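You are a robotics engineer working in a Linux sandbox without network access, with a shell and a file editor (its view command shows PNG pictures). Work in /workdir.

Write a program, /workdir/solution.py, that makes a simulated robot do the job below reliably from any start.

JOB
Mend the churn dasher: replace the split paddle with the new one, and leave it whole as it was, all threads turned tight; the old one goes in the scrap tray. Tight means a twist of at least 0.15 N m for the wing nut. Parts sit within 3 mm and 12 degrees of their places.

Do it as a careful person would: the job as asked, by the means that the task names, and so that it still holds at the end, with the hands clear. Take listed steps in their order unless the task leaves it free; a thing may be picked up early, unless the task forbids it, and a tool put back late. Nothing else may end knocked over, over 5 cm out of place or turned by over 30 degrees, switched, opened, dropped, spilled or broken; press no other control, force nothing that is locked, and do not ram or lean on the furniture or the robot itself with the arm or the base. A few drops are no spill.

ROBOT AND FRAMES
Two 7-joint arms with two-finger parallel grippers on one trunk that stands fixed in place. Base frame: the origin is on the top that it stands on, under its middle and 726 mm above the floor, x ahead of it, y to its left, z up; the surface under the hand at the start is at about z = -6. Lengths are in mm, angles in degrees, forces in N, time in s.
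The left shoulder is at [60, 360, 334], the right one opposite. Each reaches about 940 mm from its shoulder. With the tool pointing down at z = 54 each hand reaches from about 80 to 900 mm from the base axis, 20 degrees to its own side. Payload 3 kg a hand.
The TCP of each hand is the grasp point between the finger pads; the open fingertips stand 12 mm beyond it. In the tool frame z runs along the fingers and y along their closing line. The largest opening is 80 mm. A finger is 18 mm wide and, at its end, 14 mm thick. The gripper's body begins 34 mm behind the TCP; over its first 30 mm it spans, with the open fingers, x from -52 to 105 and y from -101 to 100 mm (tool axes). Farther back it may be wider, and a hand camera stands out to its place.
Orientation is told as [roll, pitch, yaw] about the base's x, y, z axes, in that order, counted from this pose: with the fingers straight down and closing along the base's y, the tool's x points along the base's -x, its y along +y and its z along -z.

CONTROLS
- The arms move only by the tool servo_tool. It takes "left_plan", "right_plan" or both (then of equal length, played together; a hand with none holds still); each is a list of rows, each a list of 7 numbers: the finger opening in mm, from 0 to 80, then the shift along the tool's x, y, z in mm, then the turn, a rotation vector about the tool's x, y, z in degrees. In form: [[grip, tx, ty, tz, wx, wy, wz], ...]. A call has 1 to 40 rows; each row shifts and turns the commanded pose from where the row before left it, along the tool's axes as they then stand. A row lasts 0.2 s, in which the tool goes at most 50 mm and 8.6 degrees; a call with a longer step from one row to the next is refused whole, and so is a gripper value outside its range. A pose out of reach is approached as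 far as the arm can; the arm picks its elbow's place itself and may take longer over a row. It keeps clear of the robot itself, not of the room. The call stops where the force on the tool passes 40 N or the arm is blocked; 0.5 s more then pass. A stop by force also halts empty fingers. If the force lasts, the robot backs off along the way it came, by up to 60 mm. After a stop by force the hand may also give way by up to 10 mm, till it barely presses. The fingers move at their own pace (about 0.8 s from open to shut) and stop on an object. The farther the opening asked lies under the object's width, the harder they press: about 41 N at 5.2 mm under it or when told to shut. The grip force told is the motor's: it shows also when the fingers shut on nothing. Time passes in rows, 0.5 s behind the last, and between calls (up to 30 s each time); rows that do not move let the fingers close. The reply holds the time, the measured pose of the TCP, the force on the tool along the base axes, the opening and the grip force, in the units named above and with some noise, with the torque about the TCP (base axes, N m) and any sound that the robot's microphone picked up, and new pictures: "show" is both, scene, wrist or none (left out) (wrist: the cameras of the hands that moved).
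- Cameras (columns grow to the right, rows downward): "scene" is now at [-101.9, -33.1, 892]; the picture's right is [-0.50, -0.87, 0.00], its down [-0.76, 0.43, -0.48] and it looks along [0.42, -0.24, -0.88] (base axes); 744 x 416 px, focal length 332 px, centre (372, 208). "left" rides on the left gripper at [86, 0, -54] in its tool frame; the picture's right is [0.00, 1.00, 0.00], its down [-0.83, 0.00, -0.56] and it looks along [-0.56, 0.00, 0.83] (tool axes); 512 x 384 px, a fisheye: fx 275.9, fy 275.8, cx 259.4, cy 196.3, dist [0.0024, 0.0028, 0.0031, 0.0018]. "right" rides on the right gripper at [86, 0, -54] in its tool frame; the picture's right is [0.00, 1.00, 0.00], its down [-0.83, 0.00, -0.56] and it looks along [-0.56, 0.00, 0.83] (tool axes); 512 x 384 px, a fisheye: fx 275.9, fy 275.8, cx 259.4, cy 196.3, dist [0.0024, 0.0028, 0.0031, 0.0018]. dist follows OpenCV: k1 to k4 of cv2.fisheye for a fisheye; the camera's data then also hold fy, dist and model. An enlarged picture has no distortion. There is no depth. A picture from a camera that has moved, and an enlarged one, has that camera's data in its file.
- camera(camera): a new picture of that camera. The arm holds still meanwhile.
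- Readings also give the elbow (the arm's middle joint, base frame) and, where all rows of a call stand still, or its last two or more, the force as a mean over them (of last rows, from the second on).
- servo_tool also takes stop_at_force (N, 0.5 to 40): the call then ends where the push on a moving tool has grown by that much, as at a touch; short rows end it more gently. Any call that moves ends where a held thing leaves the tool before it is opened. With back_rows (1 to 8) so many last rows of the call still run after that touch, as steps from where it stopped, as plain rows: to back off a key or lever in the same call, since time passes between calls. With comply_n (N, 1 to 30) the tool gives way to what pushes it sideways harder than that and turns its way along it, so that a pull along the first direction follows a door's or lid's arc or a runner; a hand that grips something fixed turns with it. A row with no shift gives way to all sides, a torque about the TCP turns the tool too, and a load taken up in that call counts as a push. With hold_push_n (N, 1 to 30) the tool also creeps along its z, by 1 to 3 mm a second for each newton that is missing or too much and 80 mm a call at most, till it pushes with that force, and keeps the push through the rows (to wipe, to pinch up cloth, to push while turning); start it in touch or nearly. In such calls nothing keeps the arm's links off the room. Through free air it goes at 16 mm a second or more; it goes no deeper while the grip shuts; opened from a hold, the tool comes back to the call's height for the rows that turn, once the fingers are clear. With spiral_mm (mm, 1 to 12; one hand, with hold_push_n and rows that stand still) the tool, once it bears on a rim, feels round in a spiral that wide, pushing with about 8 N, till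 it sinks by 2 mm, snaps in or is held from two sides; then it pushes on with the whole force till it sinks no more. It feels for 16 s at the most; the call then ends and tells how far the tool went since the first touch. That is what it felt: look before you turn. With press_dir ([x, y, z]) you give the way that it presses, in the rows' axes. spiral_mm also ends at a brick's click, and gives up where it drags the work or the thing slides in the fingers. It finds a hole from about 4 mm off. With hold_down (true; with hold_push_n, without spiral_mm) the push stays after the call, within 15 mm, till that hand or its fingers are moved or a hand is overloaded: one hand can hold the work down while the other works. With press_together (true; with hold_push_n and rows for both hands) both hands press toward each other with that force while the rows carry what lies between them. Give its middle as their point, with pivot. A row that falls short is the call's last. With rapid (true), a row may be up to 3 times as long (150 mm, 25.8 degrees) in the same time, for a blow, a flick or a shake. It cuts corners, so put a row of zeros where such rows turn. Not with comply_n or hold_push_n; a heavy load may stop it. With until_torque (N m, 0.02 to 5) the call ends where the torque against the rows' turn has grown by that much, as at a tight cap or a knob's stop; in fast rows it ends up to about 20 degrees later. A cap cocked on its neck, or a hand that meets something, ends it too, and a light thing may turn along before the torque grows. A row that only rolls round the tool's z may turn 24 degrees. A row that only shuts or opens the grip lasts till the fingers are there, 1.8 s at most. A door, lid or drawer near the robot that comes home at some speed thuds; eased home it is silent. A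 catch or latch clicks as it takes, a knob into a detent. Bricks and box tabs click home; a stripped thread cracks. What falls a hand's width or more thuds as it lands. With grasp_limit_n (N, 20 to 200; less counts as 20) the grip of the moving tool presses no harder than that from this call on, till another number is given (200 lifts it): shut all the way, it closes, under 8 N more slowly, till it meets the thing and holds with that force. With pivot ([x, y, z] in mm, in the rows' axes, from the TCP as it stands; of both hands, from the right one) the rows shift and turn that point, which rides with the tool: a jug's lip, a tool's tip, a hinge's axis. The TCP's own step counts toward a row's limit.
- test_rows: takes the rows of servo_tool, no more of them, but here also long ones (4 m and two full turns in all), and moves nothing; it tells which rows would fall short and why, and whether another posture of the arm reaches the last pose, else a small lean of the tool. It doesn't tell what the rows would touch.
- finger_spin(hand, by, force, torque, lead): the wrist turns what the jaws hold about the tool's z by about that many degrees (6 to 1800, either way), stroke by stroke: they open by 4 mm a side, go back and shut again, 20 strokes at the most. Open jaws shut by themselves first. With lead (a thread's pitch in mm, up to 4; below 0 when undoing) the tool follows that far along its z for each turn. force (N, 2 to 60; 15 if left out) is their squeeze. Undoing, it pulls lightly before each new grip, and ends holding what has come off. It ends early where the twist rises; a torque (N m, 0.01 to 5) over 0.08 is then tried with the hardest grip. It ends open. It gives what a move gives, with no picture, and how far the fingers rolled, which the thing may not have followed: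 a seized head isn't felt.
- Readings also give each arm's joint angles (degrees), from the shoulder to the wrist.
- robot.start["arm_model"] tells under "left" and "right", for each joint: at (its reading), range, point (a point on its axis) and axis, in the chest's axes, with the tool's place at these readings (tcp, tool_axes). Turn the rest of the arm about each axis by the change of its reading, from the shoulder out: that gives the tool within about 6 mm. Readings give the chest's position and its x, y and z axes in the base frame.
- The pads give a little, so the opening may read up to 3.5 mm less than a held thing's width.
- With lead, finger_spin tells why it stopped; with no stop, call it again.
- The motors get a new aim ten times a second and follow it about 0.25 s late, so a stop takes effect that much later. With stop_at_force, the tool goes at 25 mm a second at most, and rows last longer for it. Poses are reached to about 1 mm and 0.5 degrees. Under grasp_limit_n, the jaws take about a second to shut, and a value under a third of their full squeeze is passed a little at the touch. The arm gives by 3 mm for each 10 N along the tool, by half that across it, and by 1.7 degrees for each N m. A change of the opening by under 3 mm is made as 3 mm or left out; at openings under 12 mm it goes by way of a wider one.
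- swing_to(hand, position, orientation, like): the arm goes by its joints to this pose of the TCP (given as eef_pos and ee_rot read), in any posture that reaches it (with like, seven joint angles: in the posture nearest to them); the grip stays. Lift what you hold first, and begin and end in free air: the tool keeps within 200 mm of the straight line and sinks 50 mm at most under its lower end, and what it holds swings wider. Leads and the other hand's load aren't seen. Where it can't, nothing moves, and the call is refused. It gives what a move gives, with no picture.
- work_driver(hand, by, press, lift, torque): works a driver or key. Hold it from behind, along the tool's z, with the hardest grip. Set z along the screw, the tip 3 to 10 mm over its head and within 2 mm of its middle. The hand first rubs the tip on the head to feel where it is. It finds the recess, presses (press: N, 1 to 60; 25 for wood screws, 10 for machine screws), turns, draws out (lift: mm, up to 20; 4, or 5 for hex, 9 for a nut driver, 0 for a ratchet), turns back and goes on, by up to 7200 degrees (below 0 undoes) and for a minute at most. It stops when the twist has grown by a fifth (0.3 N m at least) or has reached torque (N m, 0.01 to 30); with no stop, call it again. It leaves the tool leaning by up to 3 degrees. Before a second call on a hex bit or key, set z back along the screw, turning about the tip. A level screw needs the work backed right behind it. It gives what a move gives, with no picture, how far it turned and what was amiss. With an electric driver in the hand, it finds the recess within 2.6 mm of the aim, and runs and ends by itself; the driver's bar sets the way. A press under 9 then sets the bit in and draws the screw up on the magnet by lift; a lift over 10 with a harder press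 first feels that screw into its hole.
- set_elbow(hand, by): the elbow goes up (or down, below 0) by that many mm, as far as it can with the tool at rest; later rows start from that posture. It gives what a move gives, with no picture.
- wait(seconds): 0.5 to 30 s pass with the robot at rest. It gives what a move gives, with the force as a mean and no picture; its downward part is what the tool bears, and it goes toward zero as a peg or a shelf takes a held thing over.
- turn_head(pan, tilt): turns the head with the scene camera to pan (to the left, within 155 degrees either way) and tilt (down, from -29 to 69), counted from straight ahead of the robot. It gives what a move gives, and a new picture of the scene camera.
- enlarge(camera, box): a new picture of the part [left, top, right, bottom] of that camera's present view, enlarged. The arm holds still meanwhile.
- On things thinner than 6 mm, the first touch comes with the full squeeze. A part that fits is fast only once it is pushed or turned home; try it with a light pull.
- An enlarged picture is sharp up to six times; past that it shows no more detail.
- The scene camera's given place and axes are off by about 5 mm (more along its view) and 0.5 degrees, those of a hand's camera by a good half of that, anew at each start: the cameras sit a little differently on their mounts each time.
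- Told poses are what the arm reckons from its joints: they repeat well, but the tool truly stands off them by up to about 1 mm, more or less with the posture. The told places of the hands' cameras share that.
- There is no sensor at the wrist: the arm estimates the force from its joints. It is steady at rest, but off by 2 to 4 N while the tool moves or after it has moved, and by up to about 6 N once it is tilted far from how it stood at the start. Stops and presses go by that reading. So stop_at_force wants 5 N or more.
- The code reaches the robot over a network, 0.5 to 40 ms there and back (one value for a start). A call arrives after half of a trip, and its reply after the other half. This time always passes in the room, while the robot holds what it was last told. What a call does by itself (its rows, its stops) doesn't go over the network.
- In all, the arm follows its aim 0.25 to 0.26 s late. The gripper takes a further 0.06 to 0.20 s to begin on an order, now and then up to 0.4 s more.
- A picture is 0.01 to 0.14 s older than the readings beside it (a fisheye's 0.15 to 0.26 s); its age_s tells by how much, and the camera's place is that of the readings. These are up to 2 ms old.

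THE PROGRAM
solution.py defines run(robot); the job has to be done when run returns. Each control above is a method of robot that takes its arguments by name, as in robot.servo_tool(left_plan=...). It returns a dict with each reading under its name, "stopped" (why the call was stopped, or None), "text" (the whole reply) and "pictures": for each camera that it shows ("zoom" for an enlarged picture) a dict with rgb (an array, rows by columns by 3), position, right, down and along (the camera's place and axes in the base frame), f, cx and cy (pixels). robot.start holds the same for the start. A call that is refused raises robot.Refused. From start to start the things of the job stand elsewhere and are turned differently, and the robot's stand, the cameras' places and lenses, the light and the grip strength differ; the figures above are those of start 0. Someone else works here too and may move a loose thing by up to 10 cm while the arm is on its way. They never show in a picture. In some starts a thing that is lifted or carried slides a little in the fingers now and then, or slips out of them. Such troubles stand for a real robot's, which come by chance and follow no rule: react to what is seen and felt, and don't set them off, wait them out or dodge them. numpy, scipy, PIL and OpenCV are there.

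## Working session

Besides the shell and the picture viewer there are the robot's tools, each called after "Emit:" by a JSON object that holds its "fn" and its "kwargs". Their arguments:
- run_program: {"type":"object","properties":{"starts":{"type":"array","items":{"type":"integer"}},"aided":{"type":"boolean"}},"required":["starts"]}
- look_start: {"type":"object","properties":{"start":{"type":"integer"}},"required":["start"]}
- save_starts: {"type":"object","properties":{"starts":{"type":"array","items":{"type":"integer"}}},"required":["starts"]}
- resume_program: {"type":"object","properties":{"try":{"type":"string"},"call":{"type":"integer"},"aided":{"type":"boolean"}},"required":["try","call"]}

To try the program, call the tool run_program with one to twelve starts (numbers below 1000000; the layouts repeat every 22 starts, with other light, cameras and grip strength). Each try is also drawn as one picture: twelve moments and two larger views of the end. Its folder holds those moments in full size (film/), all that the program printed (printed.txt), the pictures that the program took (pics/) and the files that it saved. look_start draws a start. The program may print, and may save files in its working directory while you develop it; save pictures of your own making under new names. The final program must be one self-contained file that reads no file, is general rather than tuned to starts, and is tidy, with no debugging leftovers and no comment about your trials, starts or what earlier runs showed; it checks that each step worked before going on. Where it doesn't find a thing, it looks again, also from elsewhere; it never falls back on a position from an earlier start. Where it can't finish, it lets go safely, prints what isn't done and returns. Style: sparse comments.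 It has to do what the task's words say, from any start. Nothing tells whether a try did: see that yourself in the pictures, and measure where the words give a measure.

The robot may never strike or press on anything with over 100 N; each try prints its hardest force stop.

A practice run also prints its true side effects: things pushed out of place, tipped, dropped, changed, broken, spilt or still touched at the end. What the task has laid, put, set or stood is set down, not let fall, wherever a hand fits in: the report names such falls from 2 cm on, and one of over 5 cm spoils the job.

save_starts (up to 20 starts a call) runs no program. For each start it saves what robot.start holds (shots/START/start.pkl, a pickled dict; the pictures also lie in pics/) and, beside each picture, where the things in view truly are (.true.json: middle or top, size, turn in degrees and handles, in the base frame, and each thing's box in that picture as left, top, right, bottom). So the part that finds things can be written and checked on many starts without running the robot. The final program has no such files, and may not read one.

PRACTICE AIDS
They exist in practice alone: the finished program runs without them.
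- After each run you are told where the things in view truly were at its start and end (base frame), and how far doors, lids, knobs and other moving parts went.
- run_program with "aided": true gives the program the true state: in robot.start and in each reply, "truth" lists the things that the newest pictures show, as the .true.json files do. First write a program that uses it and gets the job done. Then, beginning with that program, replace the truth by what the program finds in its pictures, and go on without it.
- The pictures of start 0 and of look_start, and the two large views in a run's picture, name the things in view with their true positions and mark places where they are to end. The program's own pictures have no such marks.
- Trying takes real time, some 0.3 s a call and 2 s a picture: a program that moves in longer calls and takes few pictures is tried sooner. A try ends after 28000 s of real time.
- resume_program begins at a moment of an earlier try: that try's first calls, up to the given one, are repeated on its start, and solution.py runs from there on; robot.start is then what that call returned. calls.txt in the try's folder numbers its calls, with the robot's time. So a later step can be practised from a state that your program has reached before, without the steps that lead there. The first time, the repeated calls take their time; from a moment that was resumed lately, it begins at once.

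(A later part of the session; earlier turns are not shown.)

```bash
cd /workdir && cat src/40_things.py src/50_arm.py src/60_room.py
```

```text
class Thing:
    """Something on the table. pose is None while it is in a hand, or lost since it was at the point last."""

    def __init__(self, name, shape):
        self.name, self.shape, self.pose, self.last, self.round = name, shape, None, 350 * X, False
        self.size, _, self.height = np.ptp(shape.points, axis=0)
        self.middle, self.good_fit = self.height / 2 * Z, 0.5 if self.size > 60 else GOOD_FIT

    def centre(self):
        return apply(self.pose, self.middle)

    def solids(self):
        return [] if self.pose is None else placed(self.pose, self.shape.solids)

    def lose(self, T):
        self.pose, self.last = None, T[:3, 3]


class Part(Thing):
    """seat is its pose on the dasher, where it may be turned by any of turns; fallen are the ways it can lie."""

    def __init__(self, name, shape, tint, seat, turns, grasps, fallen):
        super().__init__(name, shape)
        self.tint, self.seat, self.grasps, self.fallen = tint, seat, grasps, fallen
        self.turns = [frame(R=turn(Z, yaw)) for yaw in turns]
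        self.flips = [np.eye(4), frame(2 * self.middle, turn(Y, 180))]

    def resting(self, point, R):
        """Its pose with the axes R, its middle over the point and its lowest edge at the point's level."""
        return frame(point - (*(R @ self.middle)[:2], (self.shape.points @ R[2]).min()), R)

    def pinches(self):
        """Rough grasps from all sides of the part as it lies, good enough to shift it."""
        points, found = apply(self.pose, self.shape.points), []
        axis = self.pose[:3, 0 if abs(self.pose[2, 0]) < 0.7 else 2]
        for yaw, lean, x in product(range(0, 360, 15), (0, 25, 48), (0, 33, -33) if self.size > 60 else [0]):
            centre = apply(self.pose, self.middle + x * X)
            centre[2] = max(points[:, 2].max() - 10, points[:, 2].min() + 15)
            T = frame(centre, aim(heading(axis) + yaw, lean))
            local = apply(inverse(T), points)
            across = local[abs(local[:, 0]) < 13, 1]
            if len(across) and np.ptp(across) < 60 and local[:, 2].min() > -32:
                T = inverse(self.pose) @ T @ frame((across.min() + across.max()) / 2 * Y)
                found.append(Grasp(T, T, np.ptp(across), np.ptp(across) + 14, abs(wrap(yaw, 90)) / 10, False))
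        return found


# T is the tool's pose in the part's frame once it holds it, and take the pose in which it closes on it.
# Only a neat grasp serves at the shaft.
Grasp = namedtuple("Grasp", "T take width opening cost neat")


def grasps(yaws, lean, back, height, width, cost, neat=True):
    poses = [frame(turn(Z, yaw) @ (-back, 0, height), aim(yaw, lean)) for yaw in yaws]
    return [Grasp(T, T, width, width + 24, cost, neat) for T in poses]


def paddle(name, tint, seat):
    ends = (0, 180)
    hub = grasps(ends, 0, 0, 29, 20, 0) + grasps(ends, 40, 0, 27, 20, 0) + grasps(ends, 0, 0, 39, 20, 2)
    wing = grasps(ends, 25, 27, 28, 8, 0.5) + grasps(ends, 45, 29, 28, 8, 0.5) + grasps(ends, 0, 30, 28, 8, 1.5)
    corner = grasps(ends, 0, 40, 39, 8, 3) + grasps(ends, 25, 41, 37, 8, 3) + grasps(ends, 50, 42, 32, 8, 3)
    tipping = [grasp._replace(take=frame(3 * Z, turn(X, roll)) @ grasp.T, opening=52, cost=grasp.cost + 5)
               for grasp in hub[:2] + wing[:2] for roll in (20, -20)]
    shoulder = grasps((90, -90), 60, 18, 28, 20, 3, False)
    return Part(name, paddle_shape(), tint, seat, ends, hub + wing + corner + tipping + shoulder,
                [turn(X, 90), turn(Y, 90)])


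def ring(name, tint, bore, height, seat):
    yaws = range(0, 360, 30)
    part = Part(name, ring_shape(11.95, bore, height), tint, seat, yaws,
                grasps(yaws, 45, 0, 15, 24, 0) + grasps(yaws, 0, 0, 14, 24, 1.5) + grasps([0], 65, 5, 10, 24, 3),
                [turn(Y, 90)])
    part.round = True
    return part


def wing_nut(seat):
    skew = (25, -25, 155, 205)
    boss = grasps((0, 180), 0, 0, 14, 16, 0) + grasps(skew, 0, 0, 14, 16, 1.5)
    nut = Part("wing nut", nut_shape(), Overview.steel, seat, range(0, 360, 30),
               [grasp._replace(opening=50) for grasp in boss],
               [turn(X, 90) @ turn(Z, roll) for roll in (-20, 0, 20)] + [turn(X, 135)])
    nut.flips = [np.eye(4)]
    for R in nut.fallen:
        lying = nut.resting(0 * Z, R)
        T = inverse(lying) @ frame(apply(lying, 14 * Z) * (1, 1, 0) + 14.5 * Z, aim(heading(R[:, 2]), -20))
        nut.grasps.append(Grasp(T, T, 38, 56, 3, False))
    return nut


def row(step):
    return (*step[:3, 3], *rotvec(step[:3, :3]))


class Camera:
    def __init__(self, robot, name):
        self.robot, self.name, self.fix = robot, name, np.eye(4)
        self.lens = View(robot.start["pictures"][name])

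    def view(self):
        return View(self.robot.camera(camera=self.name)["pictures"][self.name], self.fix)

    def zoom(self, points, border):
        """An enlarged picture of the points, with so many mm around them."""
        pixels = self.lens.pixels(points)
        pad = border * self.lens.f[0] / norm(np.mean(points, 0) - self.lens.eye)
        side = min(np.ptp(pixels, axis=0).max() + 2 * pad, self.lens.size[1])
        corner = np.clip((pixels.min(0) + pixels.max(0) - side) / 2, 0, self.lens.size - side)
        box = [int(v) for v in (*corner, *(corner + side))]
        return View(self.robot.enlarge(camera=self.name, box=box)["pictures"]["zoom"], self.fix)


class Arm(Camera):
    """One arm with its gripper and hand camera. A held part is load, at the pose held in the tool's frame."""

    def __init__(self, robot, name):
        super().__init__(robot, name)
        self.kin = Kinematics(robot.start, name)
        self.mount = inverse(self.told_pose(robot.start)) @ self.lens.T
        self.rest, self.opening, self.load, self.held, self.calibrated = np.array(REST, float), 80, None, None, False
        self.read(robot.start)
        self.grasp, self.goal, self.shunned = None, self.q, []

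    def told_pose(self, reply):
        R = Rotation.from_euler("xyz", reply[self.name + "_ee_rot"], degrees=True).as_matrix()
        return frame(reply[self.name + "_eef_pos"], R @ DOWN)

    def read(self, reply):
        """Takes over the readings and tells why the call stopped, if it did."""
        self.T = self.told_pose(reply)
        self.lens.T = self.T @ self.mount
        self.q, self.force, self.moment, self.width = (
            np.array(reply[f"{self.name}_{key}"]) for key in ("joint angles", "force", "moment", "grip_width"))
        if self.load and self.width < 3:
            part, self.load = self.load, None
            part.lose(self.T)
            raise Setback(f"the {part.name} slipped out of the fingers", part)
        if "out of reach" in reply["text"]:
            raise Setback(f"the {self.name} arm fell short")
        return reply["stopped"]

    def rows(self, steps, **options):
        plan = [[float(v) for v in (self.opening, *step)] for step in steps]
        for first in range(0, len(plan), 40):
            stopped = self.read(self.robot.servo_tool(**{self.name + "_plan": plan[first:first + 40]}, **options))
            if stopped:
                return stopped

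    def go(self, T, pace=25.0, **options):
        """Moves straight to the pose T, by pace mm a row."""
        step = inverse(self.T) @ T
        shift, twist = step[:3, 3], rotvec(step[:3, :3])
        count = int(max(norm(shift) / pace, norm(twist) / 6)) + 1
        return self.rows([(*(turn(twist, -i / count) @ shift / count), *(twist / count)) for i in range(count)],
                         **options)

    def move(self, T):
        if self.go(T):
            raise Setback(f"the {self.name} arm was stopped on its way")

    def feel(self, T, pace=5.0, force=9):
        """Moves toward the pose T; true if something touched first."""
        return bool(self.go(T, pace, stop_at_force=force))

    def roll(self, angle, pace=23.0, **options):
        """Rolls the tool, which points down, anticlockwise as seen from above."""
        count = int(abs(angle) / pace) + 1
        return self.rows([(0, 0, 0, 0, 0, -angle / count)] * count, **options)

    def wind(self, pivot, angle, **options):
        """Turns the tool about an upright thread through the pivot."""
        count = int(abs(angle) / 8) + 1
        step = inverse(self.T) @ moved(self.T, pivot, np.r_[PITCH / 360 * Z, Z] * angle / count)
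        return self.rows([row(step)] * count, **options)

    def grip(self, opening, force=GRIP):
        self.opening = opening
        self.rows([np.zeros(6)], grasp_limit_n=force)

    def hold(self, part, grasp):
        self.load, self.grasp, self.held, part.pose = part, grasp, inverse(grasp.T), None

    def swing(self, q, space):
        """Goes to the posture q by the joints or, where that is refused, along the same line by the tool."""
        poses = self.kin.frames(np.linspace(self.q, q, int(np.abs(q - self.q).sum() / 3) + 2))[-1]
        with warnings.catch_warnings(action="ignore"):
            angles = Rotation.from_matrix(poses[-1, :3, :3] @ DOWN).as_euler("xyz", degrees=True)
        try:
            stopped = self.read(self.robot.swing_to(hand=self.name, position=poses[-1, :3, 3].tolist(),
                                                    orientation=angles.tolist(), like=q.tolist()))
        except self.robot.Refused:
            space.confirm(poses, self.width)
            stopped = self.rows([row(inverse(a) @ b) for a, b in zip(poses, poses[1:])])
        if stopped:
            raise Setback(f"the {self.name} arm was stopped on its way")

    def stray(self, q):
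        """How far the arm's links are from where the posture q has them."""
        return norm(np.diff(self.kin.balls([self.q, q])[0], axis=0)).max()

    def settle(self):
        self.read(self.robot.wait(seconds=0.5))

    def twist(self):
        """The torque on the tool about the upright, as the mean of several readings."""
        return np.mean([self.robot.wait(seconds=0.5)[self.name + "_moment"][2] for _ in range(5)])

    def view(self):
        self.settle()
        return super().view()

    def zoom(self, points, border):
        self.settle()
        return super().zoom(points, border)

    def calibrate(self):
        """Finds where the hand camera truly sits from its picture of the fingers."""
        self.grip(50)
        fingers = finger_shape(50)
        view = self.zoom(apply(self.T, fingers.points), 6)
        fingers = finger_shape(self.width)
        seen, score = fit(view, fingers, self.T, freedom(8 * np.eye(3), [unit(self.T[:3, 3] - view.eye)]))
        log("calibrate", self.name, score, seen[:3, 3] - self.T[:3, 3])
        if score > 0.55:
            self.fix, self.calibrated = inverse(view.T) @ self.T @ inverse(seen) @ view.T, True

    def blockers(self):
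        load = placed(self.held, self.load.shape.solids) if self.load else []
        return placed(self.T, hand_solids(self.width) + load)


ROBOT_SOLIDS = [
    drum(53, (-10, 50)), drum(36, (0, 92)), block((-95, 74), (-26, 26), (90, 108)),
    drum(22, (100, 125), frame(-65 * X)), drum(25, (0, 800), frame((-2, 0, 100), turn(Y, -11.2))),
    *[block((-100, 167), (y - 114, y + 114), (-10, 147)) for y in (360, -360)],
]
HEAD = block((-230, -70), (-80, 80), (820, 960))
WORK_MARGINS = np.array([0, 10, 25, 25, 18, 10, 10])
TRAVEL_MARGINS = np.array([0, 12, 35, 35, 30, 28, 22])
SWEEP = np.array([3, 3, 3, 2, 2, 1, 1])  # how much room a turn of each joint takes


def finger_balls(opening):
    tips = [(x, y, z, 4.5) for x in (4.5, -4.5) for y in (4.5, 10) for z in (7.5, -1)]
    return [(x, side * (opening / 2 + y), z, r) for side in (1, -1)
            for x, y, z, r in tips + [(0, 14, -12, 10), (0, 18, -26, 12)]]


def load_balls(part, held):
    return [(*point, 2) for point in apply(held, part.shape.points[::12])]


def ball_gaps(centres, radii, others, other_radii):
    """For each ball of each posture, the gap to the nearest of the other balls."""
    squares = (centres**2).sum(-1)[..., None] - 2 * centres @ others.swapaxes(-1, -2) + (others**2).sum(-1)[..., None, :]
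    return (np.sqrt(np.maximum(squares, 0)) - other_radii).min(-1) - radii


class Space:
    """What one arm has to keep clear of, and the ways that it can take."""

    def __init__(self, arm, solids, other_balls):
        self.arm, self.kin, self.solids, self.other_balls = arm, arm.kin, [*solids, *ROBOT_SOLIDS, HEAD], other_balls

    def gaps(self, centres, radii):
        return np.minimum(distance(centres, self.solids) - radii, ball_gaps(centres, radii, *self.other_balls))

    def clearance(self, q, extra=(), last_link=6):
        """The gap around each ball of each posture, and the balls' links."""
        centres, radii, links = self.kin.balls(q, extra)
        keep, base = (links > 0) & (links <= last_link), links <= 1
        own = ball_gaps(centres[:, keep], radii[keep], centres[:, base], radii[base]) + 999 * (links[keep] < 5)
        return np.minimum(self.gaps(centres[:, keep], radii[keep]), own), links[keep]

    def room(self, q, last_link=5):
        gaps, links = self.clearance(q, (), last_link)
        return (gaps - WORK_MARGINS[links]).min(1)

    def hand_cost(self, poses, opening, leeway=0):
        """The price of having the hand at these poses, or None if it does not fit."""
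        balls = np.array(LINK_BALLS[-1] + finger_balls(opening), float)
        gaps = self.gaps(np.array([apply(T, balls[:, :3]) for T in poses]), balls[:, 3]).min(0) + leeway
        body = gaps[:len(LINK_BALLS[-1])].min()
        return 6 / body if body > 3 and gaps.min() > 0.5 else None

    def postures(self, poses, opening, first=None, leeway=0):
        """The postures at the first pose from which the arm can follow the others, with their costs."""
        base = self.hand_cost(poses, opening, leeway)
        if base is None:
            return np.zeros((0, 7)), np.zeros(0)
        q = first = self.kin.postures(poses[0]) if first is None else first
        cost = np.zeros(len(q))
        for T in poses:
            if len(q):
                before, (q, miss) = q, self.kin.follow(q, T)
                room, slack = self.room(q), self.kin.slack(q)
                good = (miss < 1) & (room > -2 * leeway)
                strain = 20 / (abs(room) + 10) + 24 / (slack + 3) + (np.abs(q - before)[:, :6].max(1) / 25) ** 2
                first, q, cost = first[good], q[good], np.maximum(cost, base + strain)[good]
        return first, cost

    def confirm(self, poses, opening):
        """Makes sure that the arm, as it stands now, can follow the poses."""
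        if not len(self.postures(poses, opening, self.arm.q[None], 2.5)[0]):
            raise Setback(f"the {self.arm.name} arm has no room to go on from here")


class Route:
    """A way between two postures in straight, clear swings. Near its ends it may be as tight as they are."""

    def __init__(self, space, start, goal, extra):
        self.space, self.kin, self.ends, self.extra = space, space.kin, np.array([start, goal]), extra
        at_ends, links = space.clearance(self.ends, extra)
        self.least, self.margins = np.minimum(at_ends * 0.6, at_ends - 1), TRAVEL_MARGINS[links]

    def free_share(self, a, b):
        q = np.linspace(a, b, int(np.abs(b - a).max() / 1.5) + 2)
        away = np.abs(q[:, None] - self.ends).max(2, keepdims=True)
        needed = np.minimum(self.margins, (self.least + np.maximum(away - 8, 0)).min(1))
        free = len(q)
        for stride in (7, 1):
            some = slice(0, free + 1, stride)
            blocked = (self.space.clearance(q[some], self.extra)[0] < needed[some]).any(1)
            if blocked.any():
                free = blocked.argmax() * stride
        return free / len(q)

    def clear(self, a, b):
        return self.free_share(a, b) == 1

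    def plain(self):
        """The straight swing, or one between the lifted ends, if that is clear."""
        if self.clear(*self.ends):
            return list(self.ends)
        tools = self.kin.frames(self.ends)[-1]
        for top in tools[:, 2, 3].max() + np.array([0, 50, 120, 220]):
            vias = [self.kin.follow(q, shifted(T, (top - T[2, 3]) * Z))[0][0] for q, T in zip(self.ends, tools)]
            path = [self.ends[0], *vias, self.ends[1]]
            if self.kin.easy(np.array(vias)).all() and all(map(self.clear, path, path[1:])):
                return path

    def explore(self):
        """Grows a tree of swings from each end until the two meet."""
        def grow(tree, toward):
            branch = min(tree, key=lambda branch: np.abs(branch[-1] - toward) @ SWEEP)
            share = self.free_share(branch[-1], toward)
            step = (toward - branch[-1]) * (1 if share == 1 else 0.7 * share)
            if share == 1 or np.abs(step).max() > 6:
                tree.append(branch + [branch[-1] + step])
            return share == 1

        rng = np.random.default_rng(len(self.space.arm.shunned))
        trees = [[[q]] for q in self.ends]
        for attempt in range(900):
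            one, other = trees[attempt % 2], trees[1 - attempt % 2]
            q = rng.normal(one[rng.integers(len(one))][-1], min(20 + attempt / 5, 50))
            q = np.clip(q, self.kin.low + SPARE, self.kin.high - SPARE)
            if self.kin.frames(q)[-1][0, 2, 3] > 200:
                grow(one, q)
                if grow(other, one[-1][-1]):
                    return trees[0][-1] + trees[1][-1][-2::-1]
            self.margins = self.margins * 0.9993
        raise Setback(f"the {self.space.arm.name} arm finds no clear way")

    def postures(self):
        path = self.plain() or self.explore()
        for _ in range(4):
            points = [a + share * (b - a) for a, b in zip(path, path[1:]) for share in (0, 0.4, 0.7)] + path[-1:]
            here, path = len(points) - 1, points[-1:]
            while here:
                here = next((i for i in range(here) if self.clear(points[here], points[i])), here - 1)
                path.append(points[here])
        return [q for a, b in zip(path, path[1:]) for q in np.linspace(a, b, int(np.abs(b - a)[:6].max() / 45) + 2)[1:]]
```

```bash
cd /workdir && cat src/70_bench.py src/80_plan.py
```

```text
class Bench:
    """What is known of the table and the things on it, and the looks that keep it up to date."""

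    def __init__(self, robot):
        self.robot, self.head = robot, Camera(robot, "scene")
        self.arms = [Arm(robot, "left"), Arm(robot, "right")]
        self.stand, self.tray = Thing("dasher", stand_shape()), Thing("scrap tray", tray_shape())
        self.old = paddle("split paddle", Overview.dark, frame(80 * Z))
        self.new = paddle("new paddle", Overview.wood, frame(80 * Z))
        self.nut = wing_nut(frame(173.5 * Z))
        above = [ring("spacer", Overview.white, 6.1, 14, frame(115.7 * Z)),
                 paddle("upper paddle", Overview.wood, frame(129.6 * Z, turn(Z, 90))),
                 ring("brass collar", Overview.brass, 3.3, 8, frame(165.5 * Z)), self.nut]
        self.stack, self.whole = [self.old, *above], [self.new, *above]
        self.things = [self.stand, self.tray, self.old, *self.whole]
        self.table, self.leaflets, self.walls, self.spots = 0.0, [], [], np.zeros((0, 3))

    def solids(self, *but):
        boards = [solid for T in self.leaflets for solid in placed(T, LEAFLET)]
        return boards + [solid for thing in self.things if thing not in but for solid in thing.solids()]

    def space(self, arm, *but, resting=True):
        other = self.arms[arm is self.arms[0]]
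        centres, radii, _ = other.kin.balls(other.rest if resting else other.q, finger_balls(other.width))
        top = block((-3000, 3000), (-3000, 3000), (self.table - 900, self.table))
        return Space(arm, [*self.solids(*but), *self.walls, top], (centres[0], radii))

    def overview(self, view, *but, near=(150, 0)):
        balls = [arm.kin.balls(arm.q) for arm in self.arms]
        solids = ROBOT_SOLIDS + self.solids(*but)
        for arm in self.arms:
            solids += arm.blockers()
        return Overview(view, self.table, solids, (np.vstack([b[0][0] for b in balls]), np.r_[balls[0][1], balls[1][1]]),
                        near)

    def face(self, pan):
        self.head.lens = View(self.robot.turn_head(pan=float(pan), tilt=69)["pictures"]["scene"])
        return self.head.lens

    def tip(self):
        return apply(self.stand.pose, TIP * Z)

    def on_shaft(self, pose):
        return norm(pose[:2, 3] - self.stand.pose[:2, 3]) < 6

    def over_tray(self, point):
        return self.tray.pose is not None and (abs(apply(inverse(self.tray.pose), point)[:2]) < (76, 51)).all()

    def scrapped(self):
        return self.old.pose is not None and self.over_tray(self.old.centre())

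    def way_in(self, part, pose, grip):
        """Tool poses from free air down to the grip. At the shaft it starts to one side, to see the tip."""
        T = pose @ grip
        if not self.on_shaft(pose):
            return [shifted(T, rise * Z) for rise in (70, 30, 0)]
        rise = self.tip()[2] + 16 - pose[2, 3]
        aside = (20 * T[:3, 1] - 20 * np.cross(Z, T[:3, 1]) + 6 * Z) * (part is not self.nut)
        return [shifted(T, rise * Z + aside)] + [shifted(T, share * rise * Z) for share in (1, 0.5, 0)]

    def dasher(self):
        shape = Shape().join(self.stand.shape)
        for part in self.stack:
            shape.join(part.shape, part.seat if part.pose is None else inverse(self.stand.pose) @ part.pose)
        return shape

    def put_dasher(self, T):
        for part in self.stack:
            part.pose = T @ (part.seat if part.pose is None else inverse(self.stand.pose) @ part.pose)
        self.stand.pose, self.table = T, T[2, 3]

    def survey(self):
        """Finds the dasher, the tray, the obstacles and the bare table with the head camera."""
        views, trays, boards = {}, [], []
        for pan in (90, -90, 0, 150, -150):
            views[pan] = self.face(pan)
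            seen = self.overview(views[pan])
            trays.append(seen.tray())
            boards.append(seen.leaflet())
            if 0 in views and min(max(score for _, score in found) for found in (trays, boards)) > 0.65:
                break
        T, score = max(trays, key=lambda found: found[1])
        self.tray.pose = T if score > 0.45 else None
        for T, score in sorted(boards, key=lambda found: -found[1]):
            if score > 0.5 and all(norm(T[:3, 3] - other[:3, 3]) > 350 for other in self.leaflets):
                self.leaflets.append(T)
        log("survey", *[s for _, s in trays + boards])
        votes = [self.overview(view).wall_votes() for view in views.values()]
        self.walls = wall_solids(*map(np.concatenate, zip(*votes)))
        if not any(self.spot_dasher(self.overview(self.face(pan))) for pan in PANS):
            raise Trouble("the dasher is nowhere to be seen")
        any(self.spot(self.new, self.head, self.face(pan), self.stand.pose[:3, 3]) for pan in PANS)
        self.find_spots(self.overview(views[0]))
        self.choose_rests()

    def spot_dasher(self, seen):
        """Looks closely at each patch of light wood until one is the dasher's upper paddle."""
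        for pixel in seen.specks(seen.wood(), 100)[:8]:
            T = frame(seen.view.on_level(pixel, self.table + 158) - 158 * Z)
            close = self.head.zoom(apply(T, [0 * Z, TIP * Z]), 85)
            for _ in range(2):
                starts = [T @ frame(R=turn(Z, yaw)) for yaw in range(0, 180, 30)]
                T, score = best_fit(close, self.dasher(), starts, freedom([25 * X, 25 * Y], [18 * Z]), ROBOT_SOLIDS)
            log("dasher", T[:3, 3], score)
            if score > 0.5:
                marks = [lattice(side * np.arange(95, 135, 5), (-9, 0, 9), 35) for side in (1, -1)]
                colours = seen.view.sample(seen.view.pixels(apply(T, marks)))
                crank_side = np.argmax((colours[..., 0] - colours[..., 1]).max(1))
                self.put_dasher(T @ frame(R=turn(Z, 180 * crank_side)))
                return True
        return False

    def spot(self, thing, camera, view, near):
        """Searches a whole picture for a loose thing, and takes its pose from a closer look."""
        if thing is self.tray:
            T, score = self.overview(view, thing, near=near[:2]).tray()
            log("spot tray", score, T is not None and T[:3, 3])
            thing.pose = T if score > 0.6 else None
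            return score > 0.6
        seen, thing.pose, best = self.overview(view, self.tray, thing, near=near[:2]), None, thing.good_fit
        blockers = ROBOT_SOLIDS + self.solids() + [solid for arm in self.arms for solid in arm.blockers()]
        for pixel in seen.specks(thing.tint(seen), thing.size)[:5]:
            point = view.on_level(pixel, self.table + 0.5 * thing.height) * (1, 1, 0) + self.table * Z
            point[2] += 4 * self.over_tray(point)
            close = camera.zoom([point + thing.middle], thing.size / 2 + 30)
            starts = [thing.resting(point, turn(Z, yaw) @ R) for R in (np.eye(3), *thing.fallen)
                      for yaw in range(0, 360 if thing is self.nut else 180, 30)]
            reach = 5 + thing.size / 5
            T, score = best_fit(close, thing.shape, starts, freedom([reach * X, reach * Y], [18 * Z]), blockers)
            score *= min(1, 1.3 * len(thing.shape.seen(close, T, blockers)[0]) / (len(thing.shape.seen(close, T)[0]) + 1))
            log("spot", thing.name, camera.name, T[:3, 3], T[2, :3], score)
            if score > best:
                thing.pose, best = T, score
            if best > 0.6:
                break
        return thing.pose is not None

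    def find_spots(self, seen):
        """Lists bare places to put parts down, each with how far it lies outside what surely is table."""
        corners = [(0, 0)] + [apply(T, half * (x, y, 0))[:2] for T, half, _ in self.solids()
                              if T[2, 3] < 30 and norm(T[:3, 3] - self.stand.pose[:3, 3]) < 750
                              for x in (1, -1) for y in (1, -1)]
        hull = cv2.convexHull(np.float32(corners))
        grid = np.dstack(np.meshgrid(np.arange(-300, 800, 3.0), np.arange(-800, 800, 3.0), self.table))
        pixels = seen.view.pixels(grid)
        bare = seen.view.sample(pixels, np.float32(seen.bare())) * seen.view.inside(pixels)
        clean = ndimage.uniform_filter(bare, 27) > 0.985
        spots = [(x, y, -cv2.pointPolygonTest(hull, (x, y), True)) for x, y, _ in grid[::9, ::9][clean[::9, ::9]]]
        self.spots = np.reshape([spot for spot in spots if spot[2] < 110], (-1, 3))

    def parking(self, part, R=np.eye(3)):
        """Poses in which the part could stand on the table, each with its price."""
        points = self.spots * (1, 1, 0) + (self.table + 15) * Z
        loose = distance(points, self.solids(part, self.stand, *self.stack))
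        fixed = distance(points, [*ROBOT_SOLIDS, *self.stand.solids(), *self.walls])
        prices = (norm(points - self.stand.pose[:3, 3]) / 120 + np.maximum(self.spots[:, 2], 0) / 40
                  + np.maximum(100 - loose, 0) / 35 + np.maximum(90 - fixed, 0) / 30)
        return [(prices[i], part.resting(points[i] - 15 * Z, self.stand.pose[:3, :3] @ turn(Z, yaw) @ R))
                for i in np.argsort(prices) if min(loose[i], fixed[i]) > part.size / 2 + 25 for yaw in range(0, 360, 45)]

    def in_tray(self, part):
        """Poses in which the part could stand or lie in the tray, each with its price."""
        return [(abs(x) / 20 + abs(skew) / 35, self.tray.pose @ part.resting(np.array([x, 0, 4]), turn(Z, end + skew) @ R))
                for R in (np.eye(3), turn(X, 90), turn(X, -90)) for x in (0, 18, -18)
                for end in (0, 180) for skew in (0, 35, -35)]

    def choose_rests(self):
        """Has each arm rest with its shoulder turned out of the way of the dasher."""
        for arm in self.arms:
            facing = arm.kin.sign[0] * heading(self.stand.pose[:3, 3] - arm.kin.shoulder)
            postures = np.array([REST, (facing, -35, 0, 60, 0, 110, 0), (facing, -15, 0, 50, 0, 110, 0)], float)
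            centres, radii, links = arm.kin.balls(postures)
            gaps = (norm(centres[..., :2] - self.stand.pose[:2, 3]) - radii)[:, links <= 1].min(1)
            worth = np.minimum(gaps, 135) - np.arange(3) - 999 * (self.space(arm).room(postures, 6) < 10)
            arm.rest = postures[worth.argmax()]

    def locate(self, arm):
        """Takes the dasher's place and heading from a hand camera that sees all of it."""
        T = self.stand.pose
        for reach in (20, 6):
            view = arm.zoom(apply(T, [70 * Z, TIP * Z]), 65)
            T, score = fit(view, self.dasher(), T, reach * freedom([X, Y, Z], [Z / 2]), arm.blockers())
            log("locate", score, T[:3, 3], heading(T[:3, 0]))
        if score > 0.5:
            self.put_dasher(T)
        return score > 0.5

    def sight_shaft(self, arm):
        """Trims the dasher's place to where this arm, as it stands, sees the tip. Returns the picture."""
        view = arm.zoom([self.tip()], 32)
        ray = unit(view.eye - self.tip())
        slides = [X, Y, Z] if ray[2] < 0.9 else [X, Y]
        T, score = fit(view, self.dasher(), self.stand.pose, 3 * freedom(slides, [Z]), arm.blockers())
        log("shaft", score, T[:3, 3], heading(T[:3, 0]), len(slides))
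        T = frame((T if score > 0.3 else self.stand.pose)[:3, 3], self.stand.pose[:3, :3])
        across = unit(np.cross(ray, view.T[:3, :2].T))
        closer, score = fit(view, tip_shape(), T, freedom(1.5 * across), arm.blockers() + self.solids(self.stand))
        log("tip", score, closer[:3, 3] - T[:3, 3])
        self.put_dasher(closer if score > GOOD_FIT else T)
        return view

    def sight(self, arm, thing, reach):
        """Corrects a thing's pose from a close look by this arm's camera; false if it is not there."""
        view = arm.zoom(apply(thing.pose, thing.shape.points), reach + 6)
        turns = [] if thing.round and abs(thing.pose[2, 2]) > 0.9 else [min(reach, 12) * Z]
        for tilts in ([], [12 * X, 12 * Y]):
            ways = freedom([reach * X, reach * Y, min(reach, 5) * Z], turns + tilts)
            T, score = fit(view, thing.shape, thing.pose, ways, arm.blockers() + self.solids(thing))
            if score > 0.6 or thing.pose[2, 2] > 0.9 or thing.round:
                break
        log("sight", thing.name, score, T[:3, 3] - thing.pose[:3, 3], wrap(heading(T[:3, 0]) - heading(thing.pose[:3, 0])))
        thing.lose(thing.pose)
        if score > thing.good_fit:
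            thing.pose = T
        return thing.pose is not None

    def inspect(self, arm):
        """Measures how the part lies in the fingers."""
        axes, part, expected = arm.T[:3, :3].T, arm.load, arm.T @ arm.held
        view = arm.zoom(apply(expected, part.shape.points), 14)
        ways = freedom(axes * [[8], [1.5], [8]], [15 * axes[1]] + [35 * expected[:3, 2]] * (part is self.nut))
        near, far = (fit(view, part.shape, expected, share * ways, placed(arm.T, hand_solids(arm.width)))
                     for share in (0.25, 1))
        T, score = far if far[1] > near[1] + 0.12 else near
        log("near/far", near[1], far[1])
        log("held", part.name, score, (inverse(expected) @ T)[:3, 3], rotvec((inverse(expected) @ T)[:3, :3]))
        if score >= GOOD_FIT:
            arm.held = inverse(arm.T) @ T
        return score >= GOOD_FIT

    def sight_nut(self, arm):
        """Measures how the wing nut stands on the thread; false if it is not there."""
        view = self.sight_shaft(arm)
        starts = [self.stand.pose @ shifted(self.nut.seat, 3 * Z) @ spin for spin in self.nut.turns[:6]]
        T, score = best_fit(view, self.nut.shape, starts, freedom([0.3 * X, 0.3 * Y, 5 * Z], [18 * Z]), arm.blockers())
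        log("nut", score, T[:3, 3] - self.stand.pose[:3, 3], heading(T[:3, 0]))
        self.nut.lose(T)
        if score >= GOOD_FIT:
            self.nut.pose = T
        return score >= GOOD_FIT

    def rise(self, part):
        """How far a part on the shaft stands above its seat."""
        return (part.pose - self.stand.pose @ part.seat)[2, 3]

    def realign(self, shift):
        """Passes a correction of the dasher's place on to the other things that the head camera found."""
        for thing in (self.tray, self.new):
            if thing.pose is not None:
                thing.pose = shifted(thing.pose, shift)
        self.leaflets = [shifted(T, shift) for T in self.leaflets]
        self.spots += shift * (1, 1, 0)
        self.choose_rests()


Plan = namedtuple("Plan", "cost arm grasp source pick target place", defaults=[None] * 6)


class Planner:
    """Chooses the arm, the grasp and the postures for taking a part from where it is to a target."""

    def __init__(self, bench, part):
        self.bench, self.part, self.known = bench, part, {}
        self.spaces = {arm: bench.space(arm, part) for arm in bench.arms}

    def cheapest(self, arm, poses, opening, q):
        key = arm, poses[0].tobytes(), len(poses)
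            self.known[key] = self.spaces[arm].postures(poses, opening)
        postures, costs = self.known[key]
        costs = costs + np.abs(postures - q) @ SWEEP / 500
        costs = costs + sum(2.0 * (np.abs(postures - bad).max(1) < 25) for bad in arm.shunned[-5:])
        return (costs.min(), postures[costs.argmin()]) if len(costs) else (np.inf, None)

    def reach(self, arm, pose, grasp, q, taking=False):
        poses = self.bench.way_in(self.part, pose, grasp.take if taking else grasp.T)
        if self.bench.on_shaft(pose):
            if not grasp.neat or taking and grasp.take is not grasp.T:
                return np.inf, None
            if self.part is self.bench.nut:
                poses += [moved(poses[-1], pose[:3, 3], np.r_[0, 0, 0, yaw * Z]) for yaw in (45, 92, 30, -30, -92)]
        return self.cheapest(arm, poses, grasp.opening, q)

    def picks(self, rough=False):
        for arm in self.bench.arms:
            if arm.load is self.part:
                return [Plan(0, arm, arm.grasp._replace(T=inverse(arm.held)), None, arm.q)]
        plans = []
        choices = list(product(self.part.pinches(), [np.eye(4)]) if rough else product(self.part.grasps, self.part.flips))
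        for arm, other in zip(self.bench.arms, self.bench.arms[::-1]):
            change = 1.5 * (np.abs(other.q - other.rest).max() > 25)
            for grasp, flip in choices:
                cost, q = self.reach(arm, self.part.pose @ flip, grasp, arm.q, True)
                if q is not None:
                    plans.append(Plan(cost + grasp.cost + change, arm, grasp, self.part.pose @ flip, q))
        return sorted(plans, key=lambda plan: plan.cost)

    def direct(self, picks, targets, useful=lambda target: True):
        """The cheapest way to one of the priced targets with a single grasp, or None."""
        options = []
        for pick in picks:
            closing = pick.arm.kin.frames(pick.pick)[-1][0, :3, 1]
            options += [(pick.cost + price + 0.4 * norm(target[:3, :3] @ pick.grasp.T[:3, 1] - closing), pick, target)
                        for price, target in targets]
        best, patience = Plan(np.inf), 40
        for bound, pick, target in sorted(options, key=lambda option: option[0])[:4000]:
            patience -= best.arm is not None
            if bound + 1 > best.cost or not patience:
                break
            cost, q = self.reach(pick.arm, target, pick.grasp, pick.pick)
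            if bound + cost < best.cost and useful(target):
                cost += 2 * (not Route(self.spaces[pick.arm], pick.pick, q, finger_balls(30)).plain())
                best = min(best, pick._replace(cost=bound + cost, target=target, place=q), key=lambda plan: plan.cost)
        return best if best.arm else None

    def relay(self, picks, R, takers):
        """A way to a place on the table, with the axes R, at which one of the takers can go on."""
        def useful(pose):
            return any(self.reach(arm, pose @ flip, grasp, arm.q, True)[0] + min(grasp.cost, 2) < 6
                       for arm, grasp in takers for flip in self.part.flips)

        return self.direct(picks, self.bench.parking(self.part, R), useful) if takers else None

    def toward(self, targets):
        """A way to a target; else to a place for a change of grasp, to its feet, or at least to more room."""
        part, picks = self.part, self.picks()
        plan = self.direct(picks, targets)
        takers = list(product(self.bench.arms, part.grasps))
        if plan is None or plan.cost > 14:
            finishers = [(arm, grasp) for arm, grasp in takers
                         if any(self.reach(arm, target, grasp, arm.q)[0] < 8 for _, target in targets[:60])]
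            plan = self.relay(picks, np.eye(3), finishers) or plan
        if plan is None and picks and picks[0].grasp.T[2, 2] > -0.6:
            plan = self.direct(picks, self.bench.parking(part, aim(0, 45) @ picks[0].grasp.T[:3, :3].T))
        if plan is None and part.pose is not None:
            plan = self.relay(self.picks(rough=True)[:6], part.pose[:3, :3], takers)
        if plan is None:
            raise Trouble(f"no hand can bring the {part.name} to its place")
        return plan

    def at_nut(self):
        """The arm, its posture and the middle of the half turn in which it works the nut."""
        grasp, plans = self.part.grasps[0], []
        for arm, spin in product(self.bench.arms, self.part.turns):
            cost, q = self.reach(arm, self.part.pose @ spin, grasp, arm.q)
            plans.append(Plan(cost, arm, grasp, self.part.pose @ spin, q))
        best = min(plans, key=lambda plan: plan.cost)
        if best.pick is None:
            raise Trouble("no hand can turn the wing nut")
        return best

    def vantage(self, point, span, yaws, leans):
        """An arm and a posture in which its camera looks at the point from span mm away."""
        plans = []
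        for arm, yaw, lean in product([arm for arm in self.bench.arms if arm.load] or self.bench.arms, yaws, leans):
            R = aim(yaw, lean)
            cost, q = self.cheapest(arm, [frame(point - R @ apply(arm.mount, span * Z), R)], 80, arm.q)
            plans.append(Plan(cost, arm, pick=q))
        return min(plans, key=lambda plan: plan.cost, default=Plan(np.inf))
```

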